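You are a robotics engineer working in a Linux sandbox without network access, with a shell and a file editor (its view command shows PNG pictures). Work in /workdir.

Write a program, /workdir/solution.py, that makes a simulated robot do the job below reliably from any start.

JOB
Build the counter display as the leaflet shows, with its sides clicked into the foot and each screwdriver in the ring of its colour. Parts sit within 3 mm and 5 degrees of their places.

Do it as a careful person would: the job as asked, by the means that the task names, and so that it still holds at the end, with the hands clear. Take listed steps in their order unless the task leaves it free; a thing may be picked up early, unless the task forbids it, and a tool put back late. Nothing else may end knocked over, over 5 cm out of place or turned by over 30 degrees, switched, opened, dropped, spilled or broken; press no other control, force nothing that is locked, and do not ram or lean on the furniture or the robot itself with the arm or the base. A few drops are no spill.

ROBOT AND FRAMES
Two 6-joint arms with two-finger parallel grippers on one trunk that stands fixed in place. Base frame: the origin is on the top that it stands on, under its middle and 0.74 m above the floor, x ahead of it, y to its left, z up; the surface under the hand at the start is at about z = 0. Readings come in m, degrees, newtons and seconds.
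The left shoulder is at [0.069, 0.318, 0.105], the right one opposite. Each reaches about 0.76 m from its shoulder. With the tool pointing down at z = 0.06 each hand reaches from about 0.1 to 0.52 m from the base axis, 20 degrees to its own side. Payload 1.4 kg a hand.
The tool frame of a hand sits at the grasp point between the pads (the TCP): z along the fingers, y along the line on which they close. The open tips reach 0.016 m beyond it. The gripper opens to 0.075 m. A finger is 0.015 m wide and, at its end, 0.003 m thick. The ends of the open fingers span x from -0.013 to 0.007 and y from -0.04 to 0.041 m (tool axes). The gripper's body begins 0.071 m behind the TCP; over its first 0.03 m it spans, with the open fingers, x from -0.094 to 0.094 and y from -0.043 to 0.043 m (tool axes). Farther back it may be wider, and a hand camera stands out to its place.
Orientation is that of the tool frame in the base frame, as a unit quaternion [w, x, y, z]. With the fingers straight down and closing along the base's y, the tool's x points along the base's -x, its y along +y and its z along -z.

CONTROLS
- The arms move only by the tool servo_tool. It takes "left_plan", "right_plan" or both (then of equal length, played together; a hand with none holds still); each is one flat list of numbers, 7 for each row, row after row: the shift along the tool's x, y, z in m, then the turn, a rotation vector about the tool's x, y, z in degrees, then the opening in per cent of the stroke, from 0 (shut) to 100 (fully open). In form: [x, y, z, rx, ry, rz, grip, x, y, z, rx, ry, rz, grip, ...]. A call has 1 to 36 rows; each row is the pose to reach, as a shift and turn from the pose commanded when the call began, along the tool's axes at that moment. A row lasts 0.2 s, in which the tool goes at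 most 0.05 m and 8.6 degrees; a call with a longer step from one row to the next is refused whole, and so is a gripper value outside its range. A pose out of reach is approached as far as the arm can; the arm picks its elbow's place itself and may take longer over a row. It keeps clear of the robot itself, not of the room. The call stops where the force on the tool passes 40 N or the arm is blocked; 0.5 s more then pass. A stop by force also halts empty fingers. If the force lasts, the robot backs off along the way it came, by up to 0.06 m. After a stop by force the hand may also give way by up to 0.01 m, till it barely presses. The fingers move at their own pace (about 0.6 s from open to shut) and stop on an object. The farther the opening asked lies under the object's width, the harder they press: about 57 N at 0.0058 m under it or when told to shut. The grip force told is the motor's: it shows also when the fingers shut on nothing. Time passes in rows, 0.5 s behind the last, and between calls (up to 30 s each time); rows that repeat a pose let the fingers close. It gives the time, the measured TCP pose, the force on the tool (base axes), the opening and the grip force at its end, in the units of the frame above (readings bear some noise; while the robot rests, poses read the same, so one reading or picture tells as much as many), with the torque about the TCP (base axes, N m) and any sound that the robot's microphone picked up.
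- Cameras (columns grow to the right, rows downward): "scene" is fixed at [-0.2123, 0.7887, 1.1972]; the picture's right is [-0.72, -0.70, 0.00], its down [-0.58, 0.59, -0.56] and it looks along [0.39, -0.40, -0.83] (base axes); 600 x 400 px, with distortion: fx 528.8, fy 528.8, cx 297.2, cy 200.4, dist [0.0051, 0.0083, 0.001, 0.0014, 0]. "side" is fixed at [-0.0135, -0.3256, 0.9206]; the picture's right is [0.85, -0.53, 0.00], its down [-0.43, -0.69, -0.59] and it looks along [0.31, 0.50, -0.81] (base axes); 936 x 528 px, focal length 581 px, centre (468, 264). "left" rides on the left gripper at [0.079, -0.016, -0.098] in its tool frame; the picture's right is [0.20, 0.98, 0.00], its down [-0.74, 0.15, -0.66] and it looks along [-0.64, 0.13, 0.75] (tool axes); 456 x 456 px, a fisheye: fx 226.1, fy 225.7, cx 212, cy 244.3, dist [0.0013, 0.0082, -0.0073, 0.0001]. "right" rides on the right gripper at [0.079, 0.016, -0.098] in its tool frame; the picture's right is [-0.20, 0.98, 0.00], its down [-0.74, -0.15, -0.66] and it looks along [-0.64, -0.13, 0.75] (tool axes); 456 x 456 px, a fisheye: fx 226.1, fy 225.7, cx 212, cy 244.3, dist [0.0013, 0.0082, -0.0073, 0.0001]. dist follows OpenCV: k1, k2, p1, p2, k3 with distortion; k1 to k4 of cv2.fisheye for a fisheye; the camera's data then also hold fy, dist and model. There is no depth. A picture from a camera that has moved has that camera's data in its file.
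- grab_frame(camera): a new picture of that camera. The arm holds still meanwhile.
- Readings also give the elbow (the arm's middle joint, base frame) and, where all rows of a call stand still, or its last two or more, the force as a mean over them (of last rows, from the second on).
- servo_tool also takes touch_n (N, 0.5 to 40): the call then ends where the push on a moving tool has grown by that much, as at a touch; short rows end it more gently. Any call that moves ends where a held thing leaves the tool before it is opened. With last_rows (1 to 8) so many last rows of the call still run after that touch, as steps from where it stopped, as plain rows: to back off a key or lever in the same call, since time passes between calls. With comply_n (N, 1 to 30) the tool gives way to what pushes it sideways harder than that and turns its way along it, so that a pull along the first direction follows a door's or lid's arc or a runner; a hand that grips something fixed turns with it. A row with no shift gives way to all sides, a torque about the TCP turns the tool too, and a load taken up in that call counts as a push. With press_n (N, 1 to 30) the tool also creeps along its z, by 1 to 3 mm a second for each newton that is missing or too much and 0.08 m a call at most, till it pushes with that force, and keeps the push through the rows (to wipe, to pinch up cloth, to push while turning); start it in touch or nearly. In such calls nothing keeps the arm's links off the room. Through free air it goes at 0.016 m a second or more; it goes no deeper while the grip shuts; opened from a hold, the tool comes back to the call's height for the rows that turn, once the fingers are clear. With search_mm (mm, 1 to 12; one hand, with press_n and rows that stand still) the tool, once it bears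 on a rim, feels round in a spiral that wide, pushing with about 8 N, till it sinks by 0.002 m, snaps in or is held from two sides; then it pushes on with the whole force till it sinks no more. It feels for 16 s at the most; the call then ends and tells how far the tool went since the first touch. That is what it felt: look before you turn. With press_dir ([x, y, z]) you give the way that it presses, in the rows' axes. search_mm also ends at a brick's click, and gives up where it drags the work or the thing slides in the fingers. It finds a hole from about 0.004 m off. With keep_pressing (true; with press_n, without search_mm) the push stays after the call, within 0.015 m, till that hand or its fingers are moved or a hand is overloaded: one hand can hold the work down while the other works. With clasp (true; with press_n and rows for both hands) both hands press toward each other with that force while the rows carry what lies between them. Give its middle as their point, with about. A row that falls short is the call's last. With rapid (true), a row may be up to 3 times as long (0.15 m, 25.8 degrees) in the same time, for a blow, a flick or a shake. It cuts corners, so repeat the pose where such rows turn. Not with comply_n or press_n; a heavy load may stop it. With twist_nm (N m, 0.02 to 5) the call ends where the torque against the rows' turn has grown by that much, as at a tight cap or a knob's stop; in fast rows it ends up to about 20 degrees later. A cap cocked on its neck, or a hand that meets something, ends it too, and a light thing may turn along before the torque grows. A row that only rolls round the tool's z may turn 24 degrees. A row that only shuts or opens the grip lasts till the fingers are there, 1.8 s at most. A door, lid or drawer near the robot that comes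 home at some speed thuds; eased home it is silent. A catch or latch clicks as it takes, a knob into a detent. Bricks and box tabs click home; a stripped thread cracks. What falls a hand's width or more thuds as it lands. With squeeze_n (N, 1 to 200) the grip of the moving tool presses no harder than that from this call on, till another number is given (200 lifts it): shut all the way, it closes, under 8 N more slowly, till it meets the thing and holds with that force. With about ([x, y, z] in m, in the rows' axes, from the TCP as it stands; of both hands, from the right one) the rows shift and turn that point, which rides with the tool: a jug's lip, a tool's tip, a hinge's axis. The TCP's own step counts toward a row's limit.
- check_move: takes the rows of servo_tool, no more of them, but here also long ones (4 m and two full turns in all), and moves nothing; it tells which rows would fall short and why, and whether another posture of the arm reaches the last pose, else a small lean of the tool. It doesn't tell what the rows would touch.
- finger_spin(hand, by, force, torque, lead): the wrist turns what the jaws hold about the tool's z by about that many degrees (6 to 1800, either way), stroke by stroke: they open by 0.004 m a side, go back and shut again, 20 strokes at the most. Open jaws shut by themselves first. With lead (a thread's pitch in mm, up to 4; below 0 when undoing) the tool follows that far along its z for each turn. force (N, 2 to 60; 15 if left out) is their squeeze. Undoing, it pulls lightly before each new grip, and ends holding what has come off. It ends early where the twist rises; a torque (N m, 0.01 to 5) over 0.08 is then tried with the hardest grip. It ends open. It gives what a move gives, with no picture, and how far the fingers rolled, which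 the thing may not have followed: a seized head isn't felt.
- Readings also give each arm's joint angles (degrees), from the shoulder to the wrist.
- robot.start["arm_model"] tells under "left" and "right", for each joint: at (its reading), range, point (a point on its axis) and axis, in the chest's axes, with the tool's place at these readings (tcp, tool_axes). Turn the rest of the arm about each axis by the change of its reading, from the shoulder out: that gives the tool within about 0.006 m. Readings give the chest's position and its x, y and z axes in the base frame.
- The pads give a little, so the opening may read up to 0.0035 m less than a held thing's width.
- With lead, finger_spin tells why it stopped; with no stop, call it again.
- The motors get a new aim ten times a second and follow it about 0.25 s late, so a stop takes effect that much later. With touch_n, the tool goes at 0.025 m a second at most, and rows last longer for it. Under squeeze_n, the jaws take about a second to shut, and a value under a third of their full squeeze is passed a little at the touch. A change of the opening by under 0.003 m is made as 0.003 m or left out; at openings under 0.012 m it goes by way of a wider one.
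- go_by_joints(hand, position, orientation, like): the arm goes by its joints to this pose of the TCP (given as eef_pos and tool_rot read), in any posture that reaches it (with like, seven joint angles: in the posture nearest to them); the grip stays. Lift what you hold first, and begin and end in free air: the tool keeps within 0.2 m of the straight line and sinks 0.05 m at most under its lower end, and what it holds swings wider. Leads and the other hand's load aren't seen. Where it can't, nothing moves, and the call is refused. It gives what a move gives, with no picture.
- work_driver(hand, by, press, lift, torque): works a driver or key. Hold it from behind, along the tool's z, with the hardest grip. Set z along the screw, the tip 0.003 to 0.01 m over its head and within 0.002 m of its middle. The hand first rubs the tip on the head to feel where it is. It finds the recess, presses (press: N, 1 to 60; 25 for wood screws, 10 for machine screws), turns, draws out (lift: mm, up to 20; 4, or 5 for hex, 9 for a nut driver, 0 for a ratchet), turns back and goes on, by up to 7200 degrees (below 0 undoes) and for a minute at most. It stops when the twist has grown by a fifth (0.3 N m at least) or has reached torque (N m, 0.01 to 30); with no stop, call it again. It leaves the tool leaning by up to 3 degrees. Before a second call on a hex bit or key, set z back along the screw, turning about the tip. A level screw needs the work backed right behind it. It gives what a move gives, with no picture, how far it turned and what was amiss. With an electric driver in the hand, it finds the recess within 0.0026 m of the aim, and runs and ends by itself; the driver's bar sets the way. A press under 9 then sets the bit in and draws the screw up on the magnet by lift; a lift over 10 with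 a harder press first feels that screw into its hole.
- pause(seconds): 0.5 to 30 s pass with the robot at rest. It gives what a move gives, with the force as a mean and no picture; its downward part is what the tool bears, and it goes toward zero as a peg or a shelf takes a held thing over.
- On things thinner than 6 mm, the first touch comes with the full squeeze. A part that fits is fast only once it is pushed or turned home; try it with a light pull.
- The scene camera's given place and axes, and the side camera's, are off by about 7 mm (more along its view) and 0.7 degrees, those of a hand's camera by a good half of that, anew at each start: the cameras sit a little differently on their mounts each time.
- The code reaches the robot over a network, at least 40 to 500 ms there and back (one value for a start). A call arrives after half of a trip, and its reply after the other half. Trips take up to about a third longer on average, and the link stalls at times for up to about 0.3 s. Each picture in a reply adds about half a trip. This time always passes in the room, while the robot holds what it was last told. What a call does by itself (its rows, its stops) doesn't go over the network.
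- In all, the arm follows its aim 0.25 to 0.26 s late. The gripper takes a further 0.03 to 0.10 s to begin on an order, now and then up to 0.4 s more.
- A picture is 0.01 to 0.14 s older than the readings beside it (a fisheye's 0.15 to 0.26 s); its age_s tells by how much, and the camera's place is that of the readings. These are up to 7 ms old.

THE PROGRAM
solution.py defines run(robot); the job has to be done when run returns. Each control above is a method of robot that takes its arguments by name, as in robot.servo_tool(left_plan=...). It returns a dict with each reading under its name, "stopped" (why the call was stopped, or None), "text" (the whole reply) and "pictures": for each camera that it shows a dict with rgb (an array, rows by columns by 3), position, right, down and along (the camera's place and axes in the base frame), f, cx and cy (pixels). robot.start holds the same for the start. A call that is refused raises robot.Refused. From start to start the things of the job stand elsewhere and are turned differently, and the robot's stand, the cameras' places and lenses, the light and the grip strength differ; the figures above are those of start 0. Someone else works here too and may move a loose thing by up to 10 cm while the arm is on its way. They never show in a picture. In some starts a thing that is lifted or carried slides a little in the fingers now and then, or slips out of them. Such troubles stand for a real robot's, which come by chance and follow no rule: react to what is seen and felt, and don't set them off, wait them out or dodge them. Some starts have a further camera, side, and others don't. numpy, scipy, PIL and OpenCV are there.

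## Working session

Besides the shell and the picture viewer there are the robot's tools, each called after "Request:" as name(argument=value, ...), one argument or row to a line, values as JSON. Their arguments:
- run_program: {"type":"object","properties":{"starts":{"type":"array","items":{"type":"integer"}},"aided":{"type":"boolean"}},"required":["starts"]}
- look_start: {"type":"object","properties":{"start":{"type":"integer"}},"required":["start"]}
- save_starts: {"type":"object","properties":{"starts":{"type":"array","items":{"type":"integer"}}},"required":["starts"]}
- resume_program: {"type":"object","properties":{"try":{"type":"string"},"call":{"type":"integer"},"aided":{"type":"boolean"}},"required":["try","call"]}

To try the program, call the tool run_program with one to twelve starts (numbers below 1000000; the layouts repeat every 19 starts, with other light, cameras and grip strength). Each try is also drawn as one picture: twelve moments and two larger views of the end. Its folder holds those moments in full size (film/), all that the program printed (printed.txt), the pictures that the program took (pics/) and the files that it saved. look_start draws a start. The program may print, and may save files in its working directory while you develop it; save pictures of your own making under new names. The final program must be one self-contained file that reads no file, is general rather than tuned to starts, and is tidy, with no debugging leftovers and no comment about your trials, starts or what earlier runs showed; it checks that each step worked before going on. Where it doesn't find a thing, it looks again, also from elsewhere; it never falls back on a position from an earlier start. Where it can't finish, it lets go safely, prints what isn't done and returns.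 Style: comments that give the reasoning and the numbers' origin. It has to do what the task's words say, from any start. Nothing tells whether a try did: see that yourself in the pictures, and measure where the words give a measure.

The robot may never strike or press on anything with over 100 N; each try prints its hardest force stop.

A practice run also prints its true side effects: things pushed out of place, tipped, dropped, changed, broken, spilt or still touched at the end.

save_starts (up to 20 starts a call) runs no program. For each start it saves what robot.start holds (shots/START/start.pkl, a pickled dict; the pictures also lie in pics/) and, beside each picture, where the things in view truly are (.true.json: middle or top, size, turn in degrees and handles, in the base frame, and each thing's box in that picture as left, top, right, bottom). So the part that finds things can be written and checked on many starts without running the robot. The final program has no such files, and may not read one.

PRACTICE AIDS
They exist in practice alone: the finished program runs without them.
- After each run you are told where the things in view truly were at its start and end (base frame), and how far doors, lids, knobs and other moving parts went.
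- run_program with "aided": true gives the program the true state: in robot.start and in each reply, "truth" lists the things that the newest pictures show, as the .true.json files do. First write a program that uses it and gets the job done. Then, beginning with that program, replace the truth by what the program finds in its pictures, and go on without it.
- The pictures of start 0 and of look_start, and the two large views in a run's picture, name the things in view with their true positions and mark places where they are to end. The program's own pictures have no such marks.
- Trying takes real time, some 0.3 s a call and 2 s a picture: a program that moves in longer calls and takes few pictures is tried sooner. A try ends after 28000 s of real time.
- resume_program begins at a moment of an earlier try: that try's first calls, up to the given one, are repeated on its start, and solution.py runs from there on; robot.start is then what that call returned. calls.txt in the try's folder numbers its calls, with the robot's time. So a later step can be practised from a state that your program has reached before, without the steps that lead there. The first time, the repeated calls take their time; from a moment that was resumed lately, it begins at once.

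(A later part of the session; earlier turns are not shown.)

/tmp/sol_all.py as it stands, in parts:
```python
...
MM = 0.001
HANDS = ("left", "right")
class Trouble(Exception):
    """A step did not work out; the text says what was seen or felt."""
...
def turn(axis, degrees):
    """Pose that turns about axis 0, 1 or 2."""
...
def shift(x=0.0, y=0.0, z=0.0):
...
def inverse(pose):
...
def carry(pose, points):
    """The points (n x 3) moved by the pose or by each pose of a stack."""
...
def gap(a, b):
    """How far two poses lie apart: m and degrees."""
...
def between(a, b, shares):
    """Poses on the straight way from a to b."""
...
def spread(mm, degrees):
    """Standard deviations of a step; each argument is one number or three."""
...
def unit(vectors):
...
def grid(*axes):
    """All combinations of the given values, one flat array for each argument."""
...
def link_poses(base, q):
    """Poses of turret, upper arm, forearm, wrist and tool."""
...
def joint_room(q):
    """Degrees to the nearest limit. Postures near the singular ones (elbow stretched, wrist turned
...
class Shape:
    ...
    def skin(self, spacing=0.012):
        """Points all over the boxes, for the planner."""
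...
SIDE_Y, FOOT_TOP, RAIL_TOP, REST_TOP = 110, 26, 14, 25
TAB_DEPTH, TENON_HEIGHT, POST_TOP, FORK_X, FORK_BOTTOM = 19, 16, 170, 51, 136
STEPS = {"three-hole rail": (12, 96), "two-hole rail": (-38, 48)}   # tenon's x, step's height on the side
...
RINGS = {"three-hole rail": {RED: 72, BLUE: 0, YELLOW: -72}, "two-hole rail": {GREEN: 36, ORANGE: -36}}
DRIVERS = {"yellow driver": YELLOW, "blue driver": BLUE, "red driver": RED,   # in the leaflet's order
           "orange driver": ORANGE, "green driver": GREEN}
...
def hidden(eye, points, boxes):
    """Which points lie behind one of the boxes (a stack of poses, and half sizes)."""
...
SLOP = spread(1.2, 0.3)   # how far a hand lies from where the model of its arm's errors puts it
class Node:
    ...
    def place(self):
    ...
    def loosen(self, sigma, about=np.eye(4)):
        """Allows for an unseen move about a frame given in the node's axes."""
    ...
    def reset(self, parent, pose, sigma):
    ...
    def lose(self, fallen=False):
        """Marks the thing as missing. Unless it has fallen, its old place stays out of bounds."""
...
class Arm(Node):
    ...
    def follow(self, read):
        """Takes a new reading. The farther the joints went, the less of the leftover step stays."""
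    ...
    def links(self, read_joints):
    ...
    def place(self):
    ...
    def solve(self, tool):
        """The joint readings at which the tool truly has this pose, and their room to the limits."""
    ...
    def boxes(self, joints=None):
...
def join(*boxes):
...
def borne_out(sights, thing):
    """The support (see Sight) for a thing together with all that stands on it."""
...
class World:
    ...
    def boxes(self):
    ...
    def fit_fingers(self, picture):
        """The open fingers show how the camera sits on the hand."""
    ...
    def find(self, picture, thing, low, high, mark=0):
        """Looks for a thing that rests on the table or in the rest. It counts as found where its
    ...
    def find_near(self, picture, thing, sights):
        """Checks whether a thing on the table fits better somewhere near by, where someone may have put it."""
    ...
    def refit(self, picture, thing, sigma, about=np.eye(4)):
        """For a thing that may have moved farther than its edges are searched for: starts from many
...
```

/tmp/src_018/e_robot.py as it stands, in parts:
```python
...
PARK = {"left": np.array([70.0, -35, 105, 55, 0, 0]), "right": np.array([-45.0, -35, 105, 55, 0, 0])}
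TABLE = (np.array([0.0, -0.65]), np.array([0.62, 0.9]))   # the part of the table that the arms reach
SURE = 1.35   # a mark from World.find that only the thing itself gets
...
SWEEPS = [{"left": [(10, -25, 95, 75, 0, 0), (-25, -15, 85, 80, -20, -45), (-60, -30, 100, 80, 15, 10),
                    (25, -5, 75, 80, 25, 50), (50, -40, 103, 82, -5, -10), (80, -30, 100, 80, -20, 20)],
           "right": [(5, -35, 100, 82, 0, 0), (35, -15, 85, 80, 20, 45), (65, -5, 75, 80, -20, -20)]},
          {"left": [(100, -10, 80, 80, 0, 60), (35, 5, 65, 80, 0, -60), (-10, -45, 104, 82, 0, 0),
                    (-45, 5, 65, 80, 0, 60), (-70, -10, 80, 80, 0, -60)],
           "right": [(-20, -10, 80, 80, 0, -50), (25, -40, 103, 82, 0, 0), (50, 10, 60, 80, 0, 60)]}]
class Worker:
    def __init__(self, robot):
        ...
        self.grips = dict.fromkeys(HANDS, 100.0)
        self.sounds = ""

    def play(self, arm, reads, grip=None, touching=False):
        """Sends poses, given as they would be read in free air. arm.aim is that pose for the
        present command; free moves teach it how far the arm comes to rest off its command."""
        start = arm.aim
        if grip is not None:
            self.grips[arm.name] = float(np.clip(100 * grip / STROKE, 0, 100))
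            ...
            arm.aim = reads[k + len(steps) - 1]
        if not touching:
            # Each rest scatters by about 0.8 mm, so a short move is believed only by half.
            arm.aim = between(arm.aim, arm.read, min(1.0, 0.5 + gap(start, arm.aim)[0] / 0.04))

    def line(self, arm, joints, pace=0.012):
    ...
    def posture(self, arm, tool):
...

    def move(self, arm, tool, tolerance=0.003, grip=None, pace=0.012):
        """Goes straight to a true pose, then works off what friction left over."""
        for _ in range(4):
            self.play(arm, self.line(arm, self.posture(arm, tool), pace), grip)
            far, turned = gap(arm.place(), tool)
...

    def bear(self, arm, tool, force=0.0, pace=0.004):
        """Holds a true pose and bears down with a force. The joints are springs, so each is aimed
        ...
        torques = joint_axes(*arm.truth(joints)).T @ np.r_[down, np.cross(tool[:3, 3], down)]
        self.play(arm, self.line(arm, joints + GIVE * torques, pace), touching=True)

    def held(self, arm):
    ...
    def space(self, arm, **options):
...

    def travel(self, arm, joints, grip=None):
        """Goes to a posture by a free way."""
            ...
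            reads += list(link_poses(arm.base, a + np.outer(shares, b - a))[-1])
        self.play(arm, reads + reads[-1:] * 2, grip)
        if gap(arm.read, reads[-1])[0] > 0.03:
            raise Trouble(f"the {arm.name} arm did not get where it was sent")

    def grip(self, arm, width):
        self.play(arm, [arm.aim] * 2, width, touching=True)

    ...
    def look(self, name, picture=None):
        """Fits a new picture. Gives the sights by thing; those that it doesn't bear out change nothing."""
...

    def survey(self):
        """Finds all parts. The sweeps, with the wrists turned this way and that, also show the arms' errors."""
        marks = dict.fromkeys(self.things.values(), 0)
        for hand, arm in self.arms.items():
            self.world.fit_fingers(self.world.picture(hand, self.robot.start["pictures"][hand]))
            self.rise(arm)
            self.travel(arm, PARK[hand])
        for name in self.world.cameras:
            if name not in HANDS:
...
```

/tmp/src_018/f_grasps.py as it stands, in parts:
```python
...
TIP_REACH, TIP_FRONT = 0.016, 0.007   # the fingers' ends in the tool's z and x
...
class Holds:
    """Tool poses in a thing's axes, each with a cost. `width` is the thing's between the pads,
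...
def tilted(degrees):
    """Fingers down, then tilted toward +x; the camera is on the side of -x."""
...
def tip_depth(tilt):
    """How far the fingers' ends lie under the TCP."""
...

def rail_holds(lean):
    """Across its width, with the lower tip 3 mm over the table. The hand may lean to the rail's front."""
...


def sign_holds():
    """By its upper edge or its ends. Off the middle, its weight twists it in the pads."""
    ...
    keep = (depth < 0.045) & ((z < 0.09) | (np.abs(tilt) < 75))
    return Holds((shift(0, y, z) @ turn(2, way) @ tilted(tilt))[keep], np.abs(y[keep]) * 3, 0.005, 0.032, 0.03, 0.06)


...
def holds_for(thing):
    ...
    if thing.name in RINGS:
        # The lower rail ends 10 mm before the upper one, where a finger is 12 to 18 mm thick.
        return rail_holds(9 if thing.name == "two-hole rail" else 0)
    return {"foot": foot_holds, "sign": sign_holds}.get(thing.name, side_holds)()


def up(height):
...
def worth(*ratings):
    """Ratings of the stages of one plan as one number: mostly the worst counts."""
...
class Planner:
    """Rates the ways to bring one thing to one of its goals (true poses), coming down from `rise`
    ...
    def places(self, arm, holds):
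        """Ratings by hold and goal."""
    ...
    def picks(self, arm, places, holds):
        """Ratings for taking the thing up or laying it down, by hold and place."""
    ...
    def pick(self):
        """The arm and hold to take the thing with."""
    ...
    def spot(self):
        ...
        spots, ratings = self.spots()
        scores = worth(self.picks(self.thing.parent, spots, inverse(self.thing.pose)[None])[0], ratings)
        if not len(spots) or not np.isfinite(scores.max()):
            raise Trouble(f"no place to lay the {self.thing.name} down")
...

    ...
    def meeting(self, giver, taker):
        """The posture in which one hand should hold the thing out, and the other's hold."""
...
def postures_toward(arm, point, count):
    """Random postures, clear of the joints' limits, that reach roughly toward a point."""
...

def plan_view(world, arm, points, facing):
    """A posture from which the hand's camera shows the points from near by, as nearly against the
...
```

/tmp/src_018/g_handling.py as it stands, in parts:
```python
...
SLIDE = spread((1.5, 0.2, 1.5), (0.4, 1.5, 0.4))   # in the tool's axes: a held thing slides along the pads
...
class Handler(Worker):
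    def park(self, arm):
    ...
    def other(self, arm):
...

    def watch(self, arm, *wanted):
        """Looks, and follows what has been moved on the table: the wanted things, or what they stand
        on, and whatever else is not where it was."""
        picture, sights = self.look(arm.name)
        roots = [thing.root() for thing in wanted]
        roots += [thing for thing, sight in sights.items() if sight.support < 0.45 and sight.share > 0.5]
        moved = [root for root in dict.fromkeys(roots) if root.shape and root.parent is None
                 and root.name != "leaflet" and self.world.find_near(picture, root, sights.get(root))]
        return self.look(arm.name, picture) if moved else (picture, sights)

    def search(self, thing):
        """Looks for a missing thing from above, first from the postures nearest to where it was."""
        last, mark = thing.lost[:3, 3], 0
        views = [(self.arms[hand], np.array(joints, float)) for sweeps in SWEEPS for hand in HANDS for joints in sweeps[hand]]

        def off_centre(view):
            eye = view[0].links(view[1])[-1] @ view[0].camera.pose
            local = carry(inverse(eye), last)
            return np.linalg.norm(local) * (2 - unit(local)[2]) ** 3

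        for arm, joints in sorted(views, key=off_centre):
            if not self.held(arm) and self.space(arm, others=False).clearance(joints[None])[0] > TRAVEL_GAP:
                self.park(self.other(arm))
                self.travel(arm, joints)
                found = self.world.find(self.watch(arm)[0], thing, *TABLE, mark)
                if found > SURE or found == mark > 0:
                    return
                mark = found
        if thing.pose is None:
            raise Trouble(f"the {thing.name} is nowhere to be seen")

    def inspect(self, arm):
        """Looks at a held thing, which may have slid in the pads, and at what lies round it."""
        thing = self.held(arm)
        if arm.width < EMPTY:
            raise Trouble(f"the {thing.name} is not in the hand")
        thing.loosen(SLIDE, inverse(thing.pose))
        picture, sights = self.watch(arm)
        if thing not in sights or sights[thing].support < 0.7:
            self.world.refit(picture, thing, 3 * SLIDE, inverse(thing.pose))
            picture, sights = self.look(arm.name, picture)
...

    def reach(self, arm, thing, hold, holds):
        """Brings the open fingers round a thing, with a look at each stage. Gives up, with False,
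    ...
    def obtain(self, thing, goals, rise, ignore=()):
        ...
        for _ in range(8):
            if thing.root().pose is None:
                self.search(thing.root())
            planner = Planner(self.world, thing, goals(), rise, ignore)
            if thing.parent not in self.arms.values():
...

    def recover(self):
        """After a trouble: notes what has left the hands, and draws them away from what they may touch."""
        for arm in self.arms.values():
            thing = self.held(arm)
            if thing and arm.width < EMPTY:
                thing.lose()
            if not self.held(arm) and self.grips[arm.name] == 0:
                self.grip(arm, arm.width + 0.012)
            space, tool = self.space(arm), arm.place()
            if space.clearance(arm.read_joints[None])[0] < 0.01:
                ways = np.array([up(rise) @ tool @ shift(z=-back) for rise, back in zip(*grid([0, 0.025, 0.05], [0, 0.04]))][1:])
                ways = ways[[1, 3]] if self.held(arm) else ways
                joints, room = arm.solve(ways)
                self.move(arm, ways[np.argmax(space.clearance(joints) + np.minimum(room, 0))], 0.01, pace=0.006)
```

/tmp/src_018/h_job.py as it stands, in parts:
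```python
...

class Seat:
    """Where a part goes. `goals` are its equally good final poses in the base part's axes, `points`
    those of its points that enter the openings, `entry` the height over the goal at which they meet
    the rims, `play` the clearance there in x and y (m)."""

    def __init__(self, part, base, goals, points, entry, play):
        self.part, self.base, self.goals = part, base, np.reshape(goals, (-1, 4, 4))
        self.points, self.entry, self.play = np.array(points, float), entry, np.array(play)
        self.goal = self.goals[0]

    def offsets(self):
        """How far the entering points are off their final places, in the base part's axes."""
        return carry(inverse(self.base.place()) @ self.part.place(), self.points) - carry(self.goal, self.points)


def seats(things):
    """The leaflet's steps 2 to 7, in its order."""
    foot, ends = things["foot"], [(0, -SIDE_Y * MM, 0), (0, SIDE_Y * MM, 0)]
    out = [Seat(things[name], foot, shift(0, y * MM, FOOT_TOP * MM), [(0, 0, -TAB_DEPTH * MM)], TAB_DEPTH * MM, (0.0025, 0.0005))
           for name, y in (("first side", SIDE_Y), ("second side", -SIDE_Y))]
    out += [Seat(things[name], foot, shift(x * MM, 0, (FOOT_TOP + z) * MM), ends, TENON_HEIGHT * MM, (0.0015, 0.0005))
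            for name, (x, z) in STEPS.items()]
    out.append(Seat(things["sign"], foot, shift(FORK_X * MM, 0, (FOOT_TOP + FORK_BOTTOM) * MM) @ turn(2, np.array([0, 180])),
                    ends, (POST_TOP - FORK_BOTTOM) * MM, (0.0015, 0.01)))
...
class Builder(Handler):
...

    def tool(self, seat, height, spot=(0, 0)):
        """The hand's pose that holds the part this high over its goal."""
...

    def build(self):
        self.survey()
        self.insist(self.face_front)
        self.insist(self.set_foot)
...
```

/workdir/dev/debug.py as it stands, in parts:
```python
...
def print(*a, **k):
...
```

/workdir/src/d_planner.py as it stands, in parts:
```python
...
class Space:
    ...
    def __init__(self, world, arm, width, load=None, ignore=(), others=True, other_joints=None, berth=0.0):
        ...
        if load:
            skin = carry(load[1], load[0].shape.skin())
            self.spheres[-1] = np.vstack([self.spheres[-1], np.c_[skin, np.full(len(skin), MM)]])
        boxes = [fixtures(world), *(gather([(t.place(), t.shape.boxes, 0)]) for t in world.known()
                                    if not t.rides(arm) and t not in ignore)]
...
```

```bash
cd /workdir && cat > dev/ed.py <<'P'
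def sub(f,a,b):
    f='/workdir/src/'+f if '/' not in f else f
    s=open(f).read()
    assert s.count(a)==1,(f,a[:60],s.count(a))
    open(f,'w').write(s.replace(a,b))
def cut(f,a,b,new):
    """replace from the start of a up to the start of b (None: the end)"""
    f='/workdir/src/'+f if '/' not in f else f
    s=open(f).read()
    assert s.count(a)==1,(f,a[:60],s.count(a))
    i=s.index(a);j=len(s) if b is None else s.index(b,i+1)
    open(f,'w').write(s[:i]+new+s[j:])
P
cd dev && python3 - <<'P'
from ed import *
sub('d_planner.py','''            skin = carry(load[1], load[0].shape.skin())
            self.spheres[-1] = np.vstack([self.spheres[-1], np.c_[skin, np.full(len(skin), MM)]])
''','''            skin = carry(load[1], load[0].shape.skin())   # it may have turned in the pads by 3 degrees
            self.spheres[-1] = np.vstack([self.spheres[-1], np.c_[skin, 0.05 * np.linalg.norm(skin, axis=1)]])
''')
f='e_robot.py'
cut(f,'    def play(self','        start = arm.aim','''    def play(self, arm, reads, grip=None, slack=None):
        """Sends poses, given as they would be read in free air. arm.aim is that pose for the
        present command. A move with `slack` is a free one: it teaches how far the arm comes to rest
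        off its command, and counts as held up where that changes by more than the way explains."""
''')
sub(f,'''        start = arm.aim
''','''        far, turned = gap(np.array([arm.aim, *reads[:-1]]), np.array(reads))
        way = np.maximum(far, 0.003 * turned).sum()
''')
sub(f,'''        if not touching:
            # Each rest scatters by about 0.8 mm, so a short move is believed only by half.
            arm.aim = between(arm.aim, arm.read, min(1.0, 0.5 + gap(start, arm.aim)[0] / 0.04))
''','''        if slack:
            if gap(arm.aim, arm.read)[0] > slack + min(0.15 * way, 0.02):
                raise Trouble(f"the {arm.name} arm was held up")
            # Each rest scatters by about 0.8 mm, so a short move is believed only by half.
            arm.aim = between(arm.aim, arm.read, min(1.0, 0.5 + way / 0.04))
''')
sub(f,'''    def move(self, arm, tool, tolerance=0.003, grip=None, pace=0.012):''','''    def move(self, arm, tool, tolerance=0.003, pace=0.012):''')
sub(f,'''self.posture(arm, tool), pace), grip)''','''self.posture(arm, tool), pace), slack=max(2 * tolerance, 0.007))''')
sub(f,'''GIVE * torques, pace), touching=True)''','''GIVE * torques, pace))''')
sub(f,'''    def travel(self, arm, joints, grip=None):''','''    def travel(self, arm, joints):''')
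sub(f,'''        self.play(arm, reads + reads[-1:] * 2, grip)
        if gap(arm.read, reads[-1])[0] > 0.03:
            raise Trouble(f"the {arm.name} arm did not get where it was sent")
''','''        self.play(arm, reads + reads[-1:] * 2, slack=0.01)
''')
sub(f,'''[arm.aim] * 2, width, touching=True)''','''[arm.aim] * 2, width)''')
sub(f,'''    def survey(self):
        """Finds all parts. The sweeps, with the wrists turned this way and that, also show the arms' errors."""
        marks = dict.fromkeys(self.things.values(), 0)
        for hand, arm in self.arms.items():
            self.world.fit_fingers(self.world.picture(hand, self.robot.start["pictures"][hand]))
            self.rise(arm)
            self.travel(arm, PARK[hand])
''','''    def survey(self):
        """Finds all parts. The sweeps, with the wrists turned this way and that, also show the arms' errors."""
        marks = dict.fromkeys(self.things.values(), 0)
        for hand, arm in self.arms.items():
            if arm.place()[2, 3] < 0.2:
                self.rise(arm)
            self.travel(arm, PARK[hand])
''')
sub(f,'''        self.sounds = ""

''','''        self.sounds = ""
        for hand in HANDS:
            self.world.fit_fingers(self.world.picture(hand, robot.start["pictures"][hand]))

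''')
f='f_grasps.py'
cut(f,'def rail_holds(lean):','def sign_holds','''def rail_holds(lower):
    """Across its width, with the tips just over the table. The lower rail ends 10 mm before the upper
    one, where a finger is 12 to 18 mm thick: it is taken less deep, with the fingers' thick backs raised."""
    y, way, tilt = grid(np.arange(-0.075, 0.076, 0.015), [-90, 90], [-5, 5, 15, 25] if lower else np.arange(-30, 41, 10))
    # Gripped a little toward the camera's far end, both slots are in the picture.
    costs = np.abs(y + 0.015 * np.sign(way)) * 8 + np.abs(tilt) / (40 if lower else 100)
    poses = shift(0, y, (0.006 if lower else 0.003) + tip_depth(tilt)) @ turn(2, way) @ tilted(tilt)
    return Holds(poses, costs, 0.04, 0.058, 0.025, 0.025)


''')
sub(f,'''        # The lower rail ends 10 mm before the upper one, where a finger is 12 to 18 mm thick.
        return rail_holds(9 if thing.name == "two-hole rail" else 0)''','''        return rail_holds(thing.name == "two-hole rail")''')
sub(f,'''0.005, 0.032, 0.03, 0.06)''','''0.005, 0.032, 0.042, 0.06)''')
sub(f,'''        scores = worth(self.picks(self.thing.parent, spots, inverse(self.thing.pose)[None])[0], ratings)
''','''        # If the thing has slid deeper between the fingers, it drops the last millimetres.
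        scores = worth(self.picks(self.thing.parent, up(0.005) @ spots, inverse(self.thing.pose)[None])[0],
                       np.maximum(ratings, 0.01))
''')
cut(f,'def plan_view(world',None,'''def plan_view(world, arm, points, facing, others=(None,)):
    """A posture from which the hand's camera shows the points from near by, as nearly against the
    direction `facing` as it can, and clear of these postures of the other arm. Gives a score, too."""
    joints = postures_toward(arm, points.mean(0), 30000)
    eyes = arm.links(joints)[-1] @ arm.camera.pose
    local = carry(inverse(eyes), points)
    distance = np.linalg.norm(local, axis=-1)
    square = np.clip(unit(eyes[:, :3, 3] - points.mean(0)) @ facing, 0, 0.9)
    scores = square ** 2 / np.maximum(distance.mean(1), 0.2) * ((local[..., 2] / distance).min(1) > 0.68)
    best = np.argsort(-scores)[:1500]
    for other_joints in others:
        best = best[Space(world, arm, arm.width, other_joints=other_joints, berth=0.01).clearance(joints[best]) > FAR - MM]
    room = join(*(other.boxes() for other in world.arms.values() if other is not arm), world.boxes())
    views = [(scores[k] * (1 - hidden(eyes[k, :3, 3], points, join(room, arm.boxes(joints[k]))).mean()) ** 2, joints[k])
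             for k in best[:300]]
    return max(views, key=lambda view: view[0], default=(0, None))
''')
f='g_handling.py'
cut(f,'    def watch(self','    def reach(self','''    def watch(self, arm, *wanted):
        """Looks, and follows what has been moved on the table: the wanted things, or what they stand
        on, and whatever else is not where it was."""
        picture, sights = self.look(arm.name)
        roots = [thing.root() for thing in wanted]
        roots += [thing.root() for thing, sight in sights.items()
                  if sight.share > 0.4 and borne_out(sights.values(), thing.root()) < 0.55]
        moved = [root for root in dict.fromkeys(roots) if root.shape and root.name != "leaflet"
                 and self.world.find_near(picture, root, sights.values())]
        return self.look(arm.name, picture) if moved else (picture, sights)

    def examine(self, arm, thing, sigma, about=np.eye(4), doubt=0.7):
        """Looks at a thing that may be off by `sigma` and gives the sights. Where its support is
        under `doubt`, other poses are tried."""
        picture, sights = self.watch(arm)
        if thing in sights and sights[thing].support < doubt:
            self.world.refit(picture, thing, sigma, about)
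            sights = self.look(arm.name, picture)[1]
        return sights.values()

    def inspect(self, arm, helper=None):
        """Looks at a held thing, which may have slid in the pads, and at what lies round it. The
        hand's own camera sees the pads edge-on, so a helping hand's has the last word. Gives the
        sights of each picture."""
        thing = self.held(arm)
        if arm.width < EMPTY:
            raise Trouble(f"the {thing.name} is not in the hand")
        thing.loosen(SLIDE, inverse(thing.pose))
        return [self.examine(each, thing, 3 * SLIDE, inverse(thing.pose), doubt)
                for each, doubt in ((arm, 0.45), (helper, 0.7)) if each]

    def search(self, thing):
        """Looks for a missing thing with the fixed cameras and from above, first from the postures
        nearest to where it was."""
        last, mark = thing.lost[:3, 3], 0
        views = [(self.arms[hand], np.array(joints, float)) for sweeps in SWEEPS for hand in HANDS for joints in sweeps[hand]]

        def off_centre(view):
            eye = view[0].links(view[1])[-1] @ view[0].camera.pose
            local = carry(inverse(eye), last)
            return np.linalg.norm(local) * (2 - unit(local)[2]) ** 3

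        for name in self.world.cameras:
            if name not in HANDS and thing.name not in DRIVERS:
                mark = self.world.find(self.look(name)[0], thing, *TABLE, mark)
        for arm, joints in sorted(views, key=off_centre):
            if not self.held(arm) and self.space(arm, others=False).clearance(joints[None])[0] > TRAVEL_GAP:
                self.park(self.other(arm))
                self.travel(arm, joints)
                found = self.world.find(self.watch(arm)[0], thing, *TABLE, mark)
                if found > SURE or found == mark > 0:
                    return
                mark = found
        if thing.lost is not None:
            raise Trouble(f"the {thing.name} is nowhere to be seen")

''')
sub(f,'''            if thing.root().pose is None:
                self.search(thing.root())
''','''            for root in (self.things["foot"], thing.root()):
                if root.lost is not None:
                    self.search(root)
''')
cut(f,'    def recover(self',None,'''    def recover(self):
        """After a trouble: notes what has left the hands, and draws them away from what they may touch."""
        for arm in self.arms.values():
            thing = self.held(arm)
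            if thing and arm.width < EMPTY:
                thing.lose(fallen=True)
            if not self.held(arm) and self.grips[arm.name] == 0:
                self.grip(arm, arm.width + 0.012)
            rise, back = grid([0, 0.025, 0.05], [0] if self.held(arm) else [0, 0.04])
            ways = up(rise) @ arm.place() @ shift(z=-back)
            joints, room = arm.solve(ways)
            gaps = np.minimum(self.space(arm).clearance(joints), 0.015) - 0.01 * (rise + back)
            self.move(arm, ways[np.argmax(gaps + np.minimum(room, 0))], 0.012, pace=0.006)
''')
f='h_job.py'
cut(f,'class Seat:','def seats(things)','''class Seat:
    """Where a part goes. `goals` are its equally good final poses in the base part's axes, `points`
    those of its points that enter the openings, `entry` the height over the goal at which they meet
    the rims, `play` the clearance there in x and y (m). It is let go `drop` over the goal, leaning by `lean`."""

    def __init__(self, part, base, goals, points, entry, play, drop=0.0, lean=0):
        self.part, self.base, self.goals = part, base, np.reshape(goals, (-1, 4, 4))
        self.points, self.entry, self.play = np.array(points, float), entry, np.array(play)
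        self.drop, self.lean, self.goal = drop, turn(1, lean), self.goals[0]

    def offsets(self):
        """How far the entering points are off their final places, in the base part's axes."""
        return carry(inverse(self.base.place()) @ self.part.place(), self.points) - carry(self.goal, self.points)

    def tool(self, height, spot=(0, 0)):
        """The hand's pose that holds the part this high over its goal."""
        return self.base.place() @ shift(*spot, height) @ self.goal @ self.lean @ inverse(self.part.pose)


''')
sub(f,'''    out += [Seat(things[name], foot, shift(x * MM, 0, (FOOT_TOP + z) * MM), ends, TENON_HEIGHT * MM, (0.0015, 0.0005))
            for name, (x, z) in STEPS.items()]
''','''    # For the rear finger to clear the upper rail, the lower one leans forward. At 7 degrees its
    # slots take 6 mm of the tenons; it slides down the rest by itself.
    out += [Seat(things[name], foot, shift(x * MM, 0, (FOOT_TOP + z) * MM), ends, TENON_HEIGHT * MM, (0.0015, 0.0005), *way)
            for (name, (x, z)), way in zip(STEPS.items(), [(0.0, 0), (0.009, -7)])]
''')
cut(f,'    def tool(self, seat','    def build(self','''    def post(self, seat):
        """Sends the free hand to where its camera shows the held part and its openings, across the pads."""
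        arm, helper = seat.part.parent, self.other(seat.part.parent)
        rims = carry(seat.base.place() @ up(seat.entry + MM) @ seat.goal, seat.points)
        points = np.vstack([carry(seat.part.place(), seat.part.shape.skin(0.1)), np.tile(rims, (6, 1))])
        across = arm.place()[:3, 1]
        facing = unit(across * np.sign(across @ (helper.base[:3, 3] - rims[0])) + [0, 0, 0.5])
        later = [arm.solve(seat.tool(seat.drop) @ shift(z=-back))[0] for back in (0, 0.06)]
        score, joints = plan_view(self.world, helper, points, facing, [None, *later])
        if score > 0:
            self.travel(helper, joints)

    def sight_in(self, seat):
        """Measures the held part against its base with both hands' cameras."""
        arm, root, planned = seat.part.parent, seat.base.root(), seat.base.place()
        root.loosen(spread((0.5, 0.5, 0), (0, 0, 0.2)))
        if max(borne_out(sights, root) for sights in self.inspect(arm, self.other(arm))) < 0.5:
            root.lose()
            raise Trouble(f"the {root.name} is not where it was")
        moved, turned = gap(planned, seat.base.place())
        if moved > 0.012 or turned > 5:
            raise Trouble(f"the {root.name} has been moved")

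    def engage(self, seat, depth=0.007):
        """Gets the part into its openings. The arm rests less exactly than their play, so it pecks:
        each miss rules out the place where it came down. Gives the place that let it in."""
        arm, above = seat.part.parent, seat.entry + 0.005
        spots = np.stack(grid(*[np.linspace(-0.004, 0.004, 33)] * 2), -1)
        odds = 1 / (1 + (spots ** 2).sum(1) / 0.0012 ** 2) ** 2
        hits = 1 / (1 + (((spots[:, None] - spots) / (seat.play + 0.0003)) ** 4).sum(-1))
        for _ in range(14):
            spot = spots[(hits @ odds).argmax()]
            self.move(arm, seat.tool(above, spot), 0.002, pace=0.006)
            self.sight_in(seat)
            self.move(arm, seat.tool(above, spot), 0.001)
            where = seat.offsets().mean(0)[:2]
            self.bear(arm, seat.tool(seat.entry - depth, spot), pace=0.002)
            if seat.offsets()[:, 2].mean() < seat.entry - 0.2 * depth:
                arm.loosen(SLOP)   # a rim may bend the arm, which the readings don't tell
                self.sight_in(seat)
                if seat.offsets()[:, 2].max() < seat.entry - 0.4 * depth:
                    return seat.offsets().mean(0)[:2] * (seat.play < 0.005)
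            odds *= 1 - 0.7 * hits[np.linalg.norm(spots - where, axis=1).argmin()]
            self.bear(arm, seat.tool(above, spot))
        raise Trouble(f"the {seat.part.name} does not go in")

    def sink(self, seat, spot):
        """Lowers a part that is in its openings, in stages, so that a jam is felt before it builds up force."""
        arm = seat.part.parent
        for height in [*np.arange(seat.entry - 0.018, 0.008, -0.028), seat.drop]:
            self.bear(arm, seat.tool(height, spot), pace=0.005)
            if seat.offsets()[:, 2].min() > height + 0.008:
                self.bear(arm, seat.tool(seat.entry + 0.008, spot))
                raise Trouble(f"the {seat.part.name} jams")

    def click(self, seat, spot):
        """Pushes a side home, harder and harder till its catch is heard."""
        arm = seat.part.parent
        for force in range(5, 35, 5):
            self.bear(arm, seat.tool(0, spot), force)
            if "snap" in self.sounds or "click" in self.sounds:
                self.bear(arm, seat.tool(0, spot))
                return
        self.bear(arm, seat.tool(seat.entry + 0.008, spot))
        raise Trouble(f"the {seat.part.name} did not click")

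    def centre(self, seat, spot):
        """The sign has no stop along its forks, so it is slid to the middle just over their ground."""
        for _ in range(4):
            self.move(seat.part.parent, seat.tool(0.005, spot), 0.0015, pace=0.005)
            self.sight_in(seat)
            if abs(seat.offsets()[:, 1].mean()) < 0.0008:
                return

    def press(self, seat, arm, hold):
        """Pushes a rail that hangs on its tenons down, with the shut fingers about as they held it."""
        def tool(height):
            return seat.base.place() @ seat.goal @ shift(-0.004, 0, height + RAIL_TOP * MM) @ seat.lean @ tips

        tips = up(TIP_REACH * hold[2, 2] * -1 - hold[2, 3]) @ hold
        self.move(arm, tool(0.025))
        self.grip(arm, 0)
        self.bear(arm, tool(0), 8)
        self.bear(arm, tool(0.025))
        self.grip(arm, 0.04)

    def confirm(self, seat):
        """Looks with both hands' cameras at a part that has been let go."""
        part = seat.part
        part.reset(seat.base, seat.goal, spread((2, 4, 4), 2))
        if max(borne_out(self.examine(arm, part, spread((3, 3, 7), 3)), part) for arm in self.arms.values()) < 0.45:
            part.lose(fallen=True)
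            raise Trouble(f"the {part.name} is not in its place")

    def install(self, seat):
        part, holds, rise = seat.part, holds_for(seat.part), seat.entry + 0.015
        upper = [self.things["three-hole rail"]] if seat.drop else []
        seat.goal = seat.goals[self.obtain(part, lambda: seat.base.place() @ up(seat.drop) @ seat.goals @ seat.lean,
                                           rise - seat.drop, upper)]
        arm, self.sounds = part.parent, ""
        self.park(self.other(arm))
        self.go(arm, seat.tool(rise + 0.005))
        self.post(seat)
        self.sight_in(seat)
        spot = self.engage(seat)
        if part.name == "sign":
            self.centre(seat, spot)
        self.sink(seat, spot)
        if "side" in part.name:
            self.click(seat, spot)
        hold = inverse(part.pose)
        self.grip(arm, arm.width + (0.005 if seat.drop else 0.014))
        part.reset(seat.base, seat.goal, spread(1, 1))
        self.move(arm, arm.place() @ shift(z=-holds.back), 0.005, pace=0.008)
        self.confirm(seat)
        if part.name in RINGS and seat.offsets()[:, 2].max() > 0.002:
            self.press(seat, arm, hold)
            self.confirm(seat)
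        # A clicked side or a hanging driver can't be partly in place.
        if part.name in (*RINGS, "sign") and np.abs(seat.offsets()).max() > 0.0025:
            raise Trouble(f"the {part.name} sits {np.abs(seat.offsets()).max() / MM:.1f} mm off its place")

    def insist(self, step, *arguments):
        """Does a step, and begins it anew from wherever things are if something goes wrong."""
        for attempt in range(6):
            try:
                if attempt:
                    self.recover()
                return step(*arguments)
            except Trouble as trouble:
                if attempt == 5:
                    raise
                print(f"Trying again, as {trouble}.")

''')
sub(f,'        self.survey()\n','        self.insist(self.survey)\n')
P
cat > t23.py <<'P'
from t9 import *
class Sim(Builder):
    """moves without a robot: checks routes and views"""
    def travel(s,arm,joints):
        t0=time.time();way=s.space(arm).route(arm.read_joints,joints);s.tr=max(s.tr,time.time()-t0)
        arm.follow(link_poses(arm.base,joints)[-1]);arm.aim=arm.read
    def jump(s,arm,tool): arm.follow(link_poses(arm.base,s.posture(arm,tool))[-1])
    def take(s,thing,planner):
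        arm,hold=planner.pick();s.park(s.other(arm));arm.width=planner.holds.opening
        s.go(arm,thing.place()@hold@shift(z=-planner.holds.back));s.jump(arm,up(planner.holds.lift)@thing.place()@hold)
        thing.reset(arm,inverse(hold),spread(.1,.1));arm.width=planner.holds.width;s.out+=arm.name[0]+('~' if thing.name in DRIVERS and abs(hold[0,1])>.1 else '')
    def hand_over(s,thing,planner):
        g=thing.parent;t=s.other(g);q,hold=planner.meeting(g,t);s.park(t);s.travel(g,q);t.width=.032
        s.go(t,thing.place()@hold@shift(z=-.06));s.jump(t,thing.place()@hold);thing.reset(t,inverse(hold),spread(.1,.1));t.width=.005;g.width=.032
        s.jump(g,g.place()@shift(z=-.08));s.park(g);s.out+='>'+t.name[0]
    def lay_down(s,thing,spot,holds):
        arm=thing.parent;tool=spot@inverse(thing.pose);s.go(arm,up(holds.lift)@tool);thing.reset(None,spot,spread(.1,.1));arm.width=holds.opening;s.jump(arm,tool@shift(z=-holds.back));s.out+='_'
    def install(s,seat):
        part,holds,rise=seat.part,holds_for(seat.part),seat.entry+.015;s.out+=' '+part.name[:3]+':'
        upper=[s.things['three-hole rail']] if seat.drop else []
        try:
            G=seat.base.place()@up(seat.drop)@seat.goals@seat.lean
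            seat.goal=seat.goals[s.obtain(part,lambda:G,rise-seat.drop,upper)];arm=part.parent;h=s.other(arm)
            s.out+='%.1f'%Planner(s.world,part,G,rise-seat.drop,upper).places(arm,inverse(part.pose)[None]).max()
            s.park(h);s.go(arm,seat.tool(rise+.005));s.post(seat)
            eye=h.camera.place()[:3,3];rim=carry(seat.base.place()@up(seat.entry)@seat.goal,seat.points).mean(0);d=eye-rim
            s.out+='(%d,a%d,e%d)'%(np.linalg.norm(d)*100,np.degrees(np.arccos(abs(unit(d*[1,1,0])@unit(arm.place()[:3,1]*[1,1,0])))),np.degrees(np.arcsin(unit(d)[2])))
            s.jump(arm,seat.tool(seat.drop)@shift(z=-holds.back));arm.width+=.014
        except Trouble as e:
            s.out+='FAIL(%s)'%e
            for k,a in s.arms.items(): a.follow(link_poses(a.base,PARK[k])[-1])
        part.reset(seat.base,seat.goal,spread(.1,.1))
def sim(s,jitter=0):
    w=truth_world(s);w.__class__=Sim;w.out='';w.tr=0;t0=time.time()
    for seat in seats(w.things): w.install(seat)
    print(s,w.out,'route %.0fs all %.0fs'%(w.tr,time.time()-t0),flush=True)
if __name__=='__main__':
    for s in map(int,sys.argv[1:]): sim(s)
P
(OMP_NUM_THREADS=1 python3 t23.py 0 1 2 3 4 5 6 7 8 > /tmp/o1 2>&1 & OMP_NUM_THREADS=1 python3 t23.py 9 10 11 12 13 14 15 16 17 18 > /tmp/o2 2>&1; wait); cat /tmp/o1 /tmp/o2
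```

```text
0  fir:l1.0(29,a12,e17) sec:r1.0(36,a31,e32) thr:l1.0(27,a29,e16) two:l0.4FAIL(no free way for the left arm) sig:r>l>r1.0(22,a23,e30) yel:l0.8(25,a31,e36) blu:l0.7FAIL(no free way for the left arm) red:l0.8FAIL(no free way for the left arm) ora:l1.0(23,a1,e35) gre:l1.0(25,a1,e15) route 2s all 64s
1  fir:l1.0(35,a12,e21) sec:l1.0(32,a24,e28) thr:l1.0(37,a49,e15) two:l1.0(33,a56,e9) sig:l>r1.0(25,a1,e23) yel:l~0.6(24,a25,e29) blu:l0.6(31,a7,e23) red:l0.7(35,a1,e33) ora:l_l1.0(25,a4,e24) gre:l1.0(27,a9,e16) route 1s all 26s
2  fir:l1.0(32,a8,e23) sec:l1.0(29,a0,e30) thr:l0.7(30,a36,e28) two:l1.0(29,a56,e13) sig:l>r1.0(26,a36,e30) yel:l0.7FAIL(no free way for the left arm) blu:l0.4(25,a8,e39) red:l0.8(29,a8,e18) ora:l_l0.9(24,a17,e21) gre:l_l1.0(29,a5,e23) route 4s all 48s
3  fir:l1.0(27,a13,e26) sec:r1.0(33,a18,e26) thr:l0.9(27,a13,e20) two:l1.0(28,a51,e9) sig:r1.0(29,a21,e25) yel:l0.4(27,a8,e26) blu:l0.8(27,a7,e45) red:l0.7(25,a20,e35) ora:l1.0(21,a2,e17) gre:l1.0(29,a0,e23) route 2s all 32s
4  fir:l1.0(32,a22,e27) sec:l1.0(29,a9,e22) thr:l0.9(31,a32,e18) two:l1.0(34,a39,e26) sig:l>r1.0(26,a7,e30) yel:l0.9(35,a22,e19) blu:l0.9FAIL(no free way for the left arm) red:l0.8(32,a1,e33) ora:l_l1.0(22,a10,e17) gre:l0.3(29,a8,e19) route 3s all 43s
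5  fir:l1.0(27,a11,e18) sec:r1.0(33,a32,e25) thr:l1.0(26,a11,e20) two:l1.0(40,a55,e23) sig:r1.0(28,a23,e23) yel:l~0.8(28,a15,e19) blu:l0.7(44,a19,e31) red:l~0.9(23,a17,e33) ora:l1.0(23,a4,e18) gre:l1.0(33,a10,e18) route 8s all 35s
6  fir:l1.0(29,a2,e23) sec:l1.0(33,a12,e28) thr:l_l0.8(36,a38,e15) two:l1.0(35,a34,e30) sig:l>r1.0(24,a7,e37) yel:l0.6(35,a19,e20) blu:l0.5(27,a3,e24) red:l0.7(31,a6,e31) ora:l~0.4(22,a5,e13) gre:l1.0(23,a10,e14) route 3s all 32s
7  fir:r1.0(28,a8,e33) sec:r1.0(30,a13,e29) thr:l1.0(30,a32,e31) two:r1.0(29,a51,e20) sig:r>l1.0(24,a9,e8) yel:r~0.9(34,a20,e31) blu:l0.7(30,a14,e22) red:l~1.0(30,a22,e18) ora:l0.8(24,a13,e32) gre:l1.0(25,a4,e20) route 6s all 39s
8  fir:l1.0(37,a16,e42) sec:l1.0(31,a8,e35) thr:l0.8(36,a35,e16) two:l1.0(29,a34,e14) sig:l>r1.0(28,a9,e32) yel:l0.6(34,a15,e22) blu:l0.7(27,a4,e32) red:l0.6(31,a15,e40) ora:l_l1.0(26,a37,e17) gre:l_l1.0(27,a13,e14) route 2s all 27s
9  fir:r1.0(27,a5,e34) sec:r1.0(29,a9,e28) thr:l1.0(29,a31,e29) two:r1.0(30,a61,e16) sig:r>l1.0(25,a21,e25) yel:r1.0(36,a0,e35) blu:l0.6(34,a29,e26) red:l1.0(38,a18,e32) ora:r_l1.0(26,a3,e29) gre:l1.0(27,a5,e19) route 8s all 40s
10  fir:l1.0(33,a17,e37) sec:r1.0(31,a20,e28) thr:l0.4(32,a50,e25) two:l1.0(37,a54,e25) sig:r0.3(25,a34,e32) yel:l0.6(32,a1,e34) blu:l0.6(32,a8,e25) red:l~0.8(39,a14,e29) ora:l0.3FAIL(no free way for the left arm) gre:l1.0(35,a0,e27) route 9s all 58s
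11  fir:r1.0(28,a6,e24) sec:r1.0(29,a9,e30) thr:l1.0(27,a28,e15) two:r1.0(33,a54,e27) sig:r>l1.0(30,a21,e23) yel:r1.0(33,a19,e40) blu:l0.7(33,a28,e30) red:l1.0(26,a12,e23) ora:l1.0(27,a3,e31) gre:l1.0(26,a10,e21) route 11s all 48s
12  fir:l1.0(30,a11,e33) sec:l1.0(29,a13,e30) thr:l1.0(29,a22,e8) two:l1.0(30,a22,e33) sig:l>r1.0(25,a29,e24) yel:l~0.9(30,a6,e10) blu:l0.5FAIL(no free way for the left arm) red:l~0.8(23,a20,e28) ora:l0.9(28,a15,e16) gre:l0.9(23,a5,e14) route 12s all 66s
13  fir:l1.0(28,a5,e28) sec:l1.0(32,a22,e27) thr:l1.0(28,a24,e4) two:l1.0(25,a51,e-1) sig:l>r1.0(25,a32,e34) yel:l~1.0(32,a15,e22) blu:l_l1.0(27,a0,e32) red:l0.9(27,a1,e45) ora:l_l1.0(26,a2,e27) gre:l0.9(24,a23,e20) route 10s all 44s
14  fir:l1.0(29,a9,e27) sec:r1.0(28,a22,e26) thr:l1.0(25,a27,e12) two:l1.0(29,a44,e28) sig:r>l>r0.8(29,a30,e34) yel:l0.8(32,a5,e25) blu:l0.5(31,a40,e37) red:l0.8(27,a3,e37) ora:l1.0(19,a23,e24) gre:l1.0(25,a21,e24) route 2s all 28s
15  fir:l1.0(27,a4,e28) sec:l1.0(30,a20,e27) thr:l0.6(29,a32,e5) two:l1.0(26,a57,e0) sig:l>r1.0(24,a7,e33) yel:l1.0(31,a26,e32) blu:l0.8FAIL(no free way for the left arm) red:l0.6(30,a6,e53) ora:l_l1.0(28,a3,e18) gre:l0.7(23,a11,e20) route 5s all 56s
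16  fir:l1.0(35,a7,e21) sec:l1.0(31,a20,e29) thr:l1.0(34,a46,e7) two:l1.0(36,a38,e25) sig:l>r1.0(26,a11,e33) yel:l0.9(25,a0,e37) blu:l0.6(29,a3,e24) red:l0.6(28,a13,e30) ora:l_l1.0(24,a22,e22) gre:l0.4(28,a13,e14) route 2s all 23s
17  fir:l1.0(27,a0,e21) sec:r1.0(29,a12,e27) thr:l1.0(28,a33,e33) two:lFAIL(no free way for the left arm) sig:r>l>r1.0(19,a0,e4) yel:l~0.8(31,a24,e32) blu:l0.6(45,a5,e29) red:l~1.0(41,a12,e35) ora:l1.0(23,a6,e24) gre:l1.0(24,a12,e19) route 1s all 46s
18  fir:r1.0(30,a20,e39) sec:r1.0(30,a19,e29) thr:l1.0(25,a11,e13) two:l_r1.0(34,a32,e30) sig:r>l1.0(27,a22,e22) yel:r0.8(33,a27,e40) blu:l0.8(34,a26,e28) red:l~1.0(30,a19,e65) ora:l~_l1.0FAIL(no free way for the left arm) gre:l0.8(32,a30,e15) route 1s all 42s
```

```bash
cd /workdir/dev && cat > t24.py <<'P'
from t23 import *
np.set_printoptions(precision=1,suppress=True)
_r=Space.route
def route(s,a,b):
    try: return _r(s,a,b)
    except Trouble:
        e=np.array([a,b]);print('  FAILED',a,b,'gaps',s.clearance(e)*1e3,'room',joint_room(e),'tools',(s.arm.links(e)[-1][:,:3,3]*1e3).ravel());print('    line',s.clearance(np.linspace(a,b,16))*1e3)
        for q in e:
            near=q+s.world.rng.normal(size=(300,6))*4;c=s.clearance(near);print('    near',np.percentile(c,[10,50,90,100])*1e3)
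        raise
Space.route=route
for s in map(int,sys.argv[1:]): sim(s)
P
(OMP_NUM_THREADS=1 python3 t24.py 0 2 4 > /tmp/o1 2>&1 & OMP_NUM_THREADS=1 python3 t24.py 10 17 18 > /tmp/o2 2>&1; wait); cat /tmp/o1 /tmp/o2 | cut -c1-220
```

```text
  FAILED [-63.5  -4.4 127.1  61.2  -1.8  20.4] [ -10.9  -20.1  120.1   70.8    2.  -111.7] gaps [ 3.2 -4.4] room [26.8  6.3] tools [157.3 150.3  47.5 279.6 210.1 132.4]
    line [  3.2 -28.8 -49.3 -53.6 -28.5  -0.9  27.   30.   27.8  -5.7   5.5  14.    5.2   5.3   0.   -4.4]
    near [-25.7  -3.9  13.7  27.6]
    near [-12.9  -4.6  14.   30. ]
  FAILED [ 29.9 -10.  131.5  33.3  12.3  25.3] [  24.6  -18.2  106.    79.2   62.5 -103.8] gaps [26.9 12.1] room [43.5  8.8] tools [308.  423.   49.4 325.5 237.9 314. ]
    line [ 26.9  30.   30.   30.   30.   10.6  -0.3   2.3  -0.2  -5.6  -5.4  -6.3  -8.9 -11.8  -5.2  12.1]
    near [-16.6  19.8  30.   30. ]
    near [-11.7   3.   21.2  30. ]
  FAILED [ 73.4  12.8 113.9  71.1   7.9 -22.3] [-53.4 -40.5 142.5  10.5 -32.1 -13.2] gaps [27.9 14.9] room [16.9 23.7] tools [153.8 477.8  49.4 294.  118.7 182. ]
    line [ 27.9  22.5  15.2  -0.7 -12.7 -13.8   3.6   9.1   2.4 -12.5 -12.5 -24.6 -19.8 -12.7  -8.8  14.9]
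    near [ 5.6 25.3 30.  30. ]
    near [-8.6  4.  28.2 30. ]
0  fir:l1.0(29,a12,e17) sec:r1.0(36,a31,e32) thr:l1.0(27,a29,e16) two:l0.4FAIL(no free way for the left arm) sig:r>l>r1.0(24,a25,e11) yel:l0.8(28,a28,e40) blu:l0.7(34,a0,e25) red:l0.8FAIL(no free way for the left arm) or
  FAILED [ 48.9  12.5 107.6  39.9  19.8  44.6] [-52.2 -25.8 110.6  79.5 -62.2 106.7] gaps [24.5 12.1] room [41.3  8.5] tools [322.  559.   49.4 306.  254.5 314. ]
    line [ 24.5  19.7 -13.1 -30.7 -31.9 -32.2 -30.7 -26.3 -15.5 -14.9 -13.5  -6.9  -4.9 -13.9  -8.   12.1]
    near [-22.4  12.4  30.   30. ]
    near [-10.1   6.7  19.9  30. ]
2  fir:l1.0(32,a8,e23) sec:l1.0(29,a0,e30) thr:l0.7(30,a36,e28) two:l1.0(29,a56,e13) sig:l>r1.0(26,a36,e30) yel:l0.7FAIL(no free way for the left arm) blu:l0.4(28,a6,e26) red:l0.8(26,a19,e28) ora:l_l0.9(24,a17,e21) gre:l
  FAILED [52.9 55.1 39.6 68.9 22.7 54.8] [  48.8  -13.1  102.2   78.1   62.6 -103.4] gaps [26.9 12.1] room [7.3 9.9] tools [402.2 701.1  49.4 343.3 370.  314. ]
    line [26.9 30.  30.  30.  30.  25.9 -3.9 -3.8 -3.7 -6.7 -6.1 -3.8 -4.9 -8.5  0.5 12.1]
    near [-32.5  20.   30.   30. ]
    near [-11.5   1.9  21.8  30. ]
4  fir:l1.0(32,a22,e27) sec:l1.0(29,a9,e22) thr:l0.9(31,a32,e18) two:l1.0(34,a39,e26) sig:l>r1.0(26,a7,e30) yel:l0.9(35,a22,e19) blu:l0.9FAIL(no free way for the left arm) red:l0.8(27,a19,e30) ora:l_l1.0(21,a17,e25) gre:
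  FAILED [ 66.9  16.  105.5  67.1   3.4 -19.9] [ -7.3 -48.8 151.4   7.3  61.1  18.6] gaps [23.3 15. ] room [20.9 15.9] tools [182.4 523.   49.  254.8 135.1 182. ]
    line [ 23.3  16.3  21.7  30.   30.   30.   30.   30.   15.6  -6.7  -9.  -16.8 -13.3 -21.2  -5.6  15. ]
    near [-2.9 20.9 30.  30. ]
    near [-7.9  7.  26.  30. ]
10  fir:l1.0(33,a17,e37) sec:r1.0(31,a20,e28) thr:l0.4(32,a50,e25) two:l1.0(37,a54,e25) sig:r0.3(25,a34,e32) yel:l0.6(32,a1,e34) blu:l0.6(32,a8,e25) red:l~0.8(39,a14,e29) ora:l0.3FAIL(no free way for the left arm) gre:l1
  FAILED [-67.8   2.7 120.1  61.3  -1.2  14.2] [ -67.2   14.9  105.6   57.4    4.9 -104.1] gaps [17.7  6.5] room [26.7 13.9] tools [151.9 112.9  47.5 141.8 -40.4  47.5]
    line [ 17.7  17.9  16.7  15.7  14.7  14.   13.6  -7.9 -30.4 -32.7 -40.  -40.4 -39.8 -23.4  -3.8   6.5]
    near [-19.2   7.9  28.6  30. ]
    near [-27.6  -3.8  17.4  30. ]
17  fir:l1.0(27,a0,e21) sec:r1.0(29,a12,e27) thr:l1.0(28,a33,e33) two:lFAIL(no free way for the left arm) sig:r>l>r1.0(26,a26,e30) yel:l~0.8(31,a24,e32) blu:l0.6(42,a30,e22) red:l~1.0(41,a12,e35) ora:l1.0(24,a26,e24) gre
  FAILED [ 12.   21.5 102.   72.3  11.6 -34. ] [-68.6  -2.3 118.1  -2.  -36.8 -15.8] gaps [27.9 14.9] room [15.7 41.2] tools [319.8 296.7  49.4 301.6 -69.3 182. ]
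    line [ 27.9  17.3   8.5  -1.3  -8.3 -12.2 -13.  -10.7 -22.1 -21.9 -22.8 -23.2 -22.2  -9.7  -7.4  14.9]
    near [ 4.1 28.8 30.  30. ]
    near [-10.    0.1  30.   30. ]
18  fir:r1.0(30,a20,e39) sec:r1.0(30,a19,e29) thr:l1.0(25,a11,e13) two:l_r1.0(34,a32,e30) sig:r>l1.0(27,a22,e22) yel:r0.8(33,a27,e40) blu:l0.8(34,a26,e28) red:l~1.0(30,a19,e65) ora:l~_l1.0FAIL(no free way for the left ar
```

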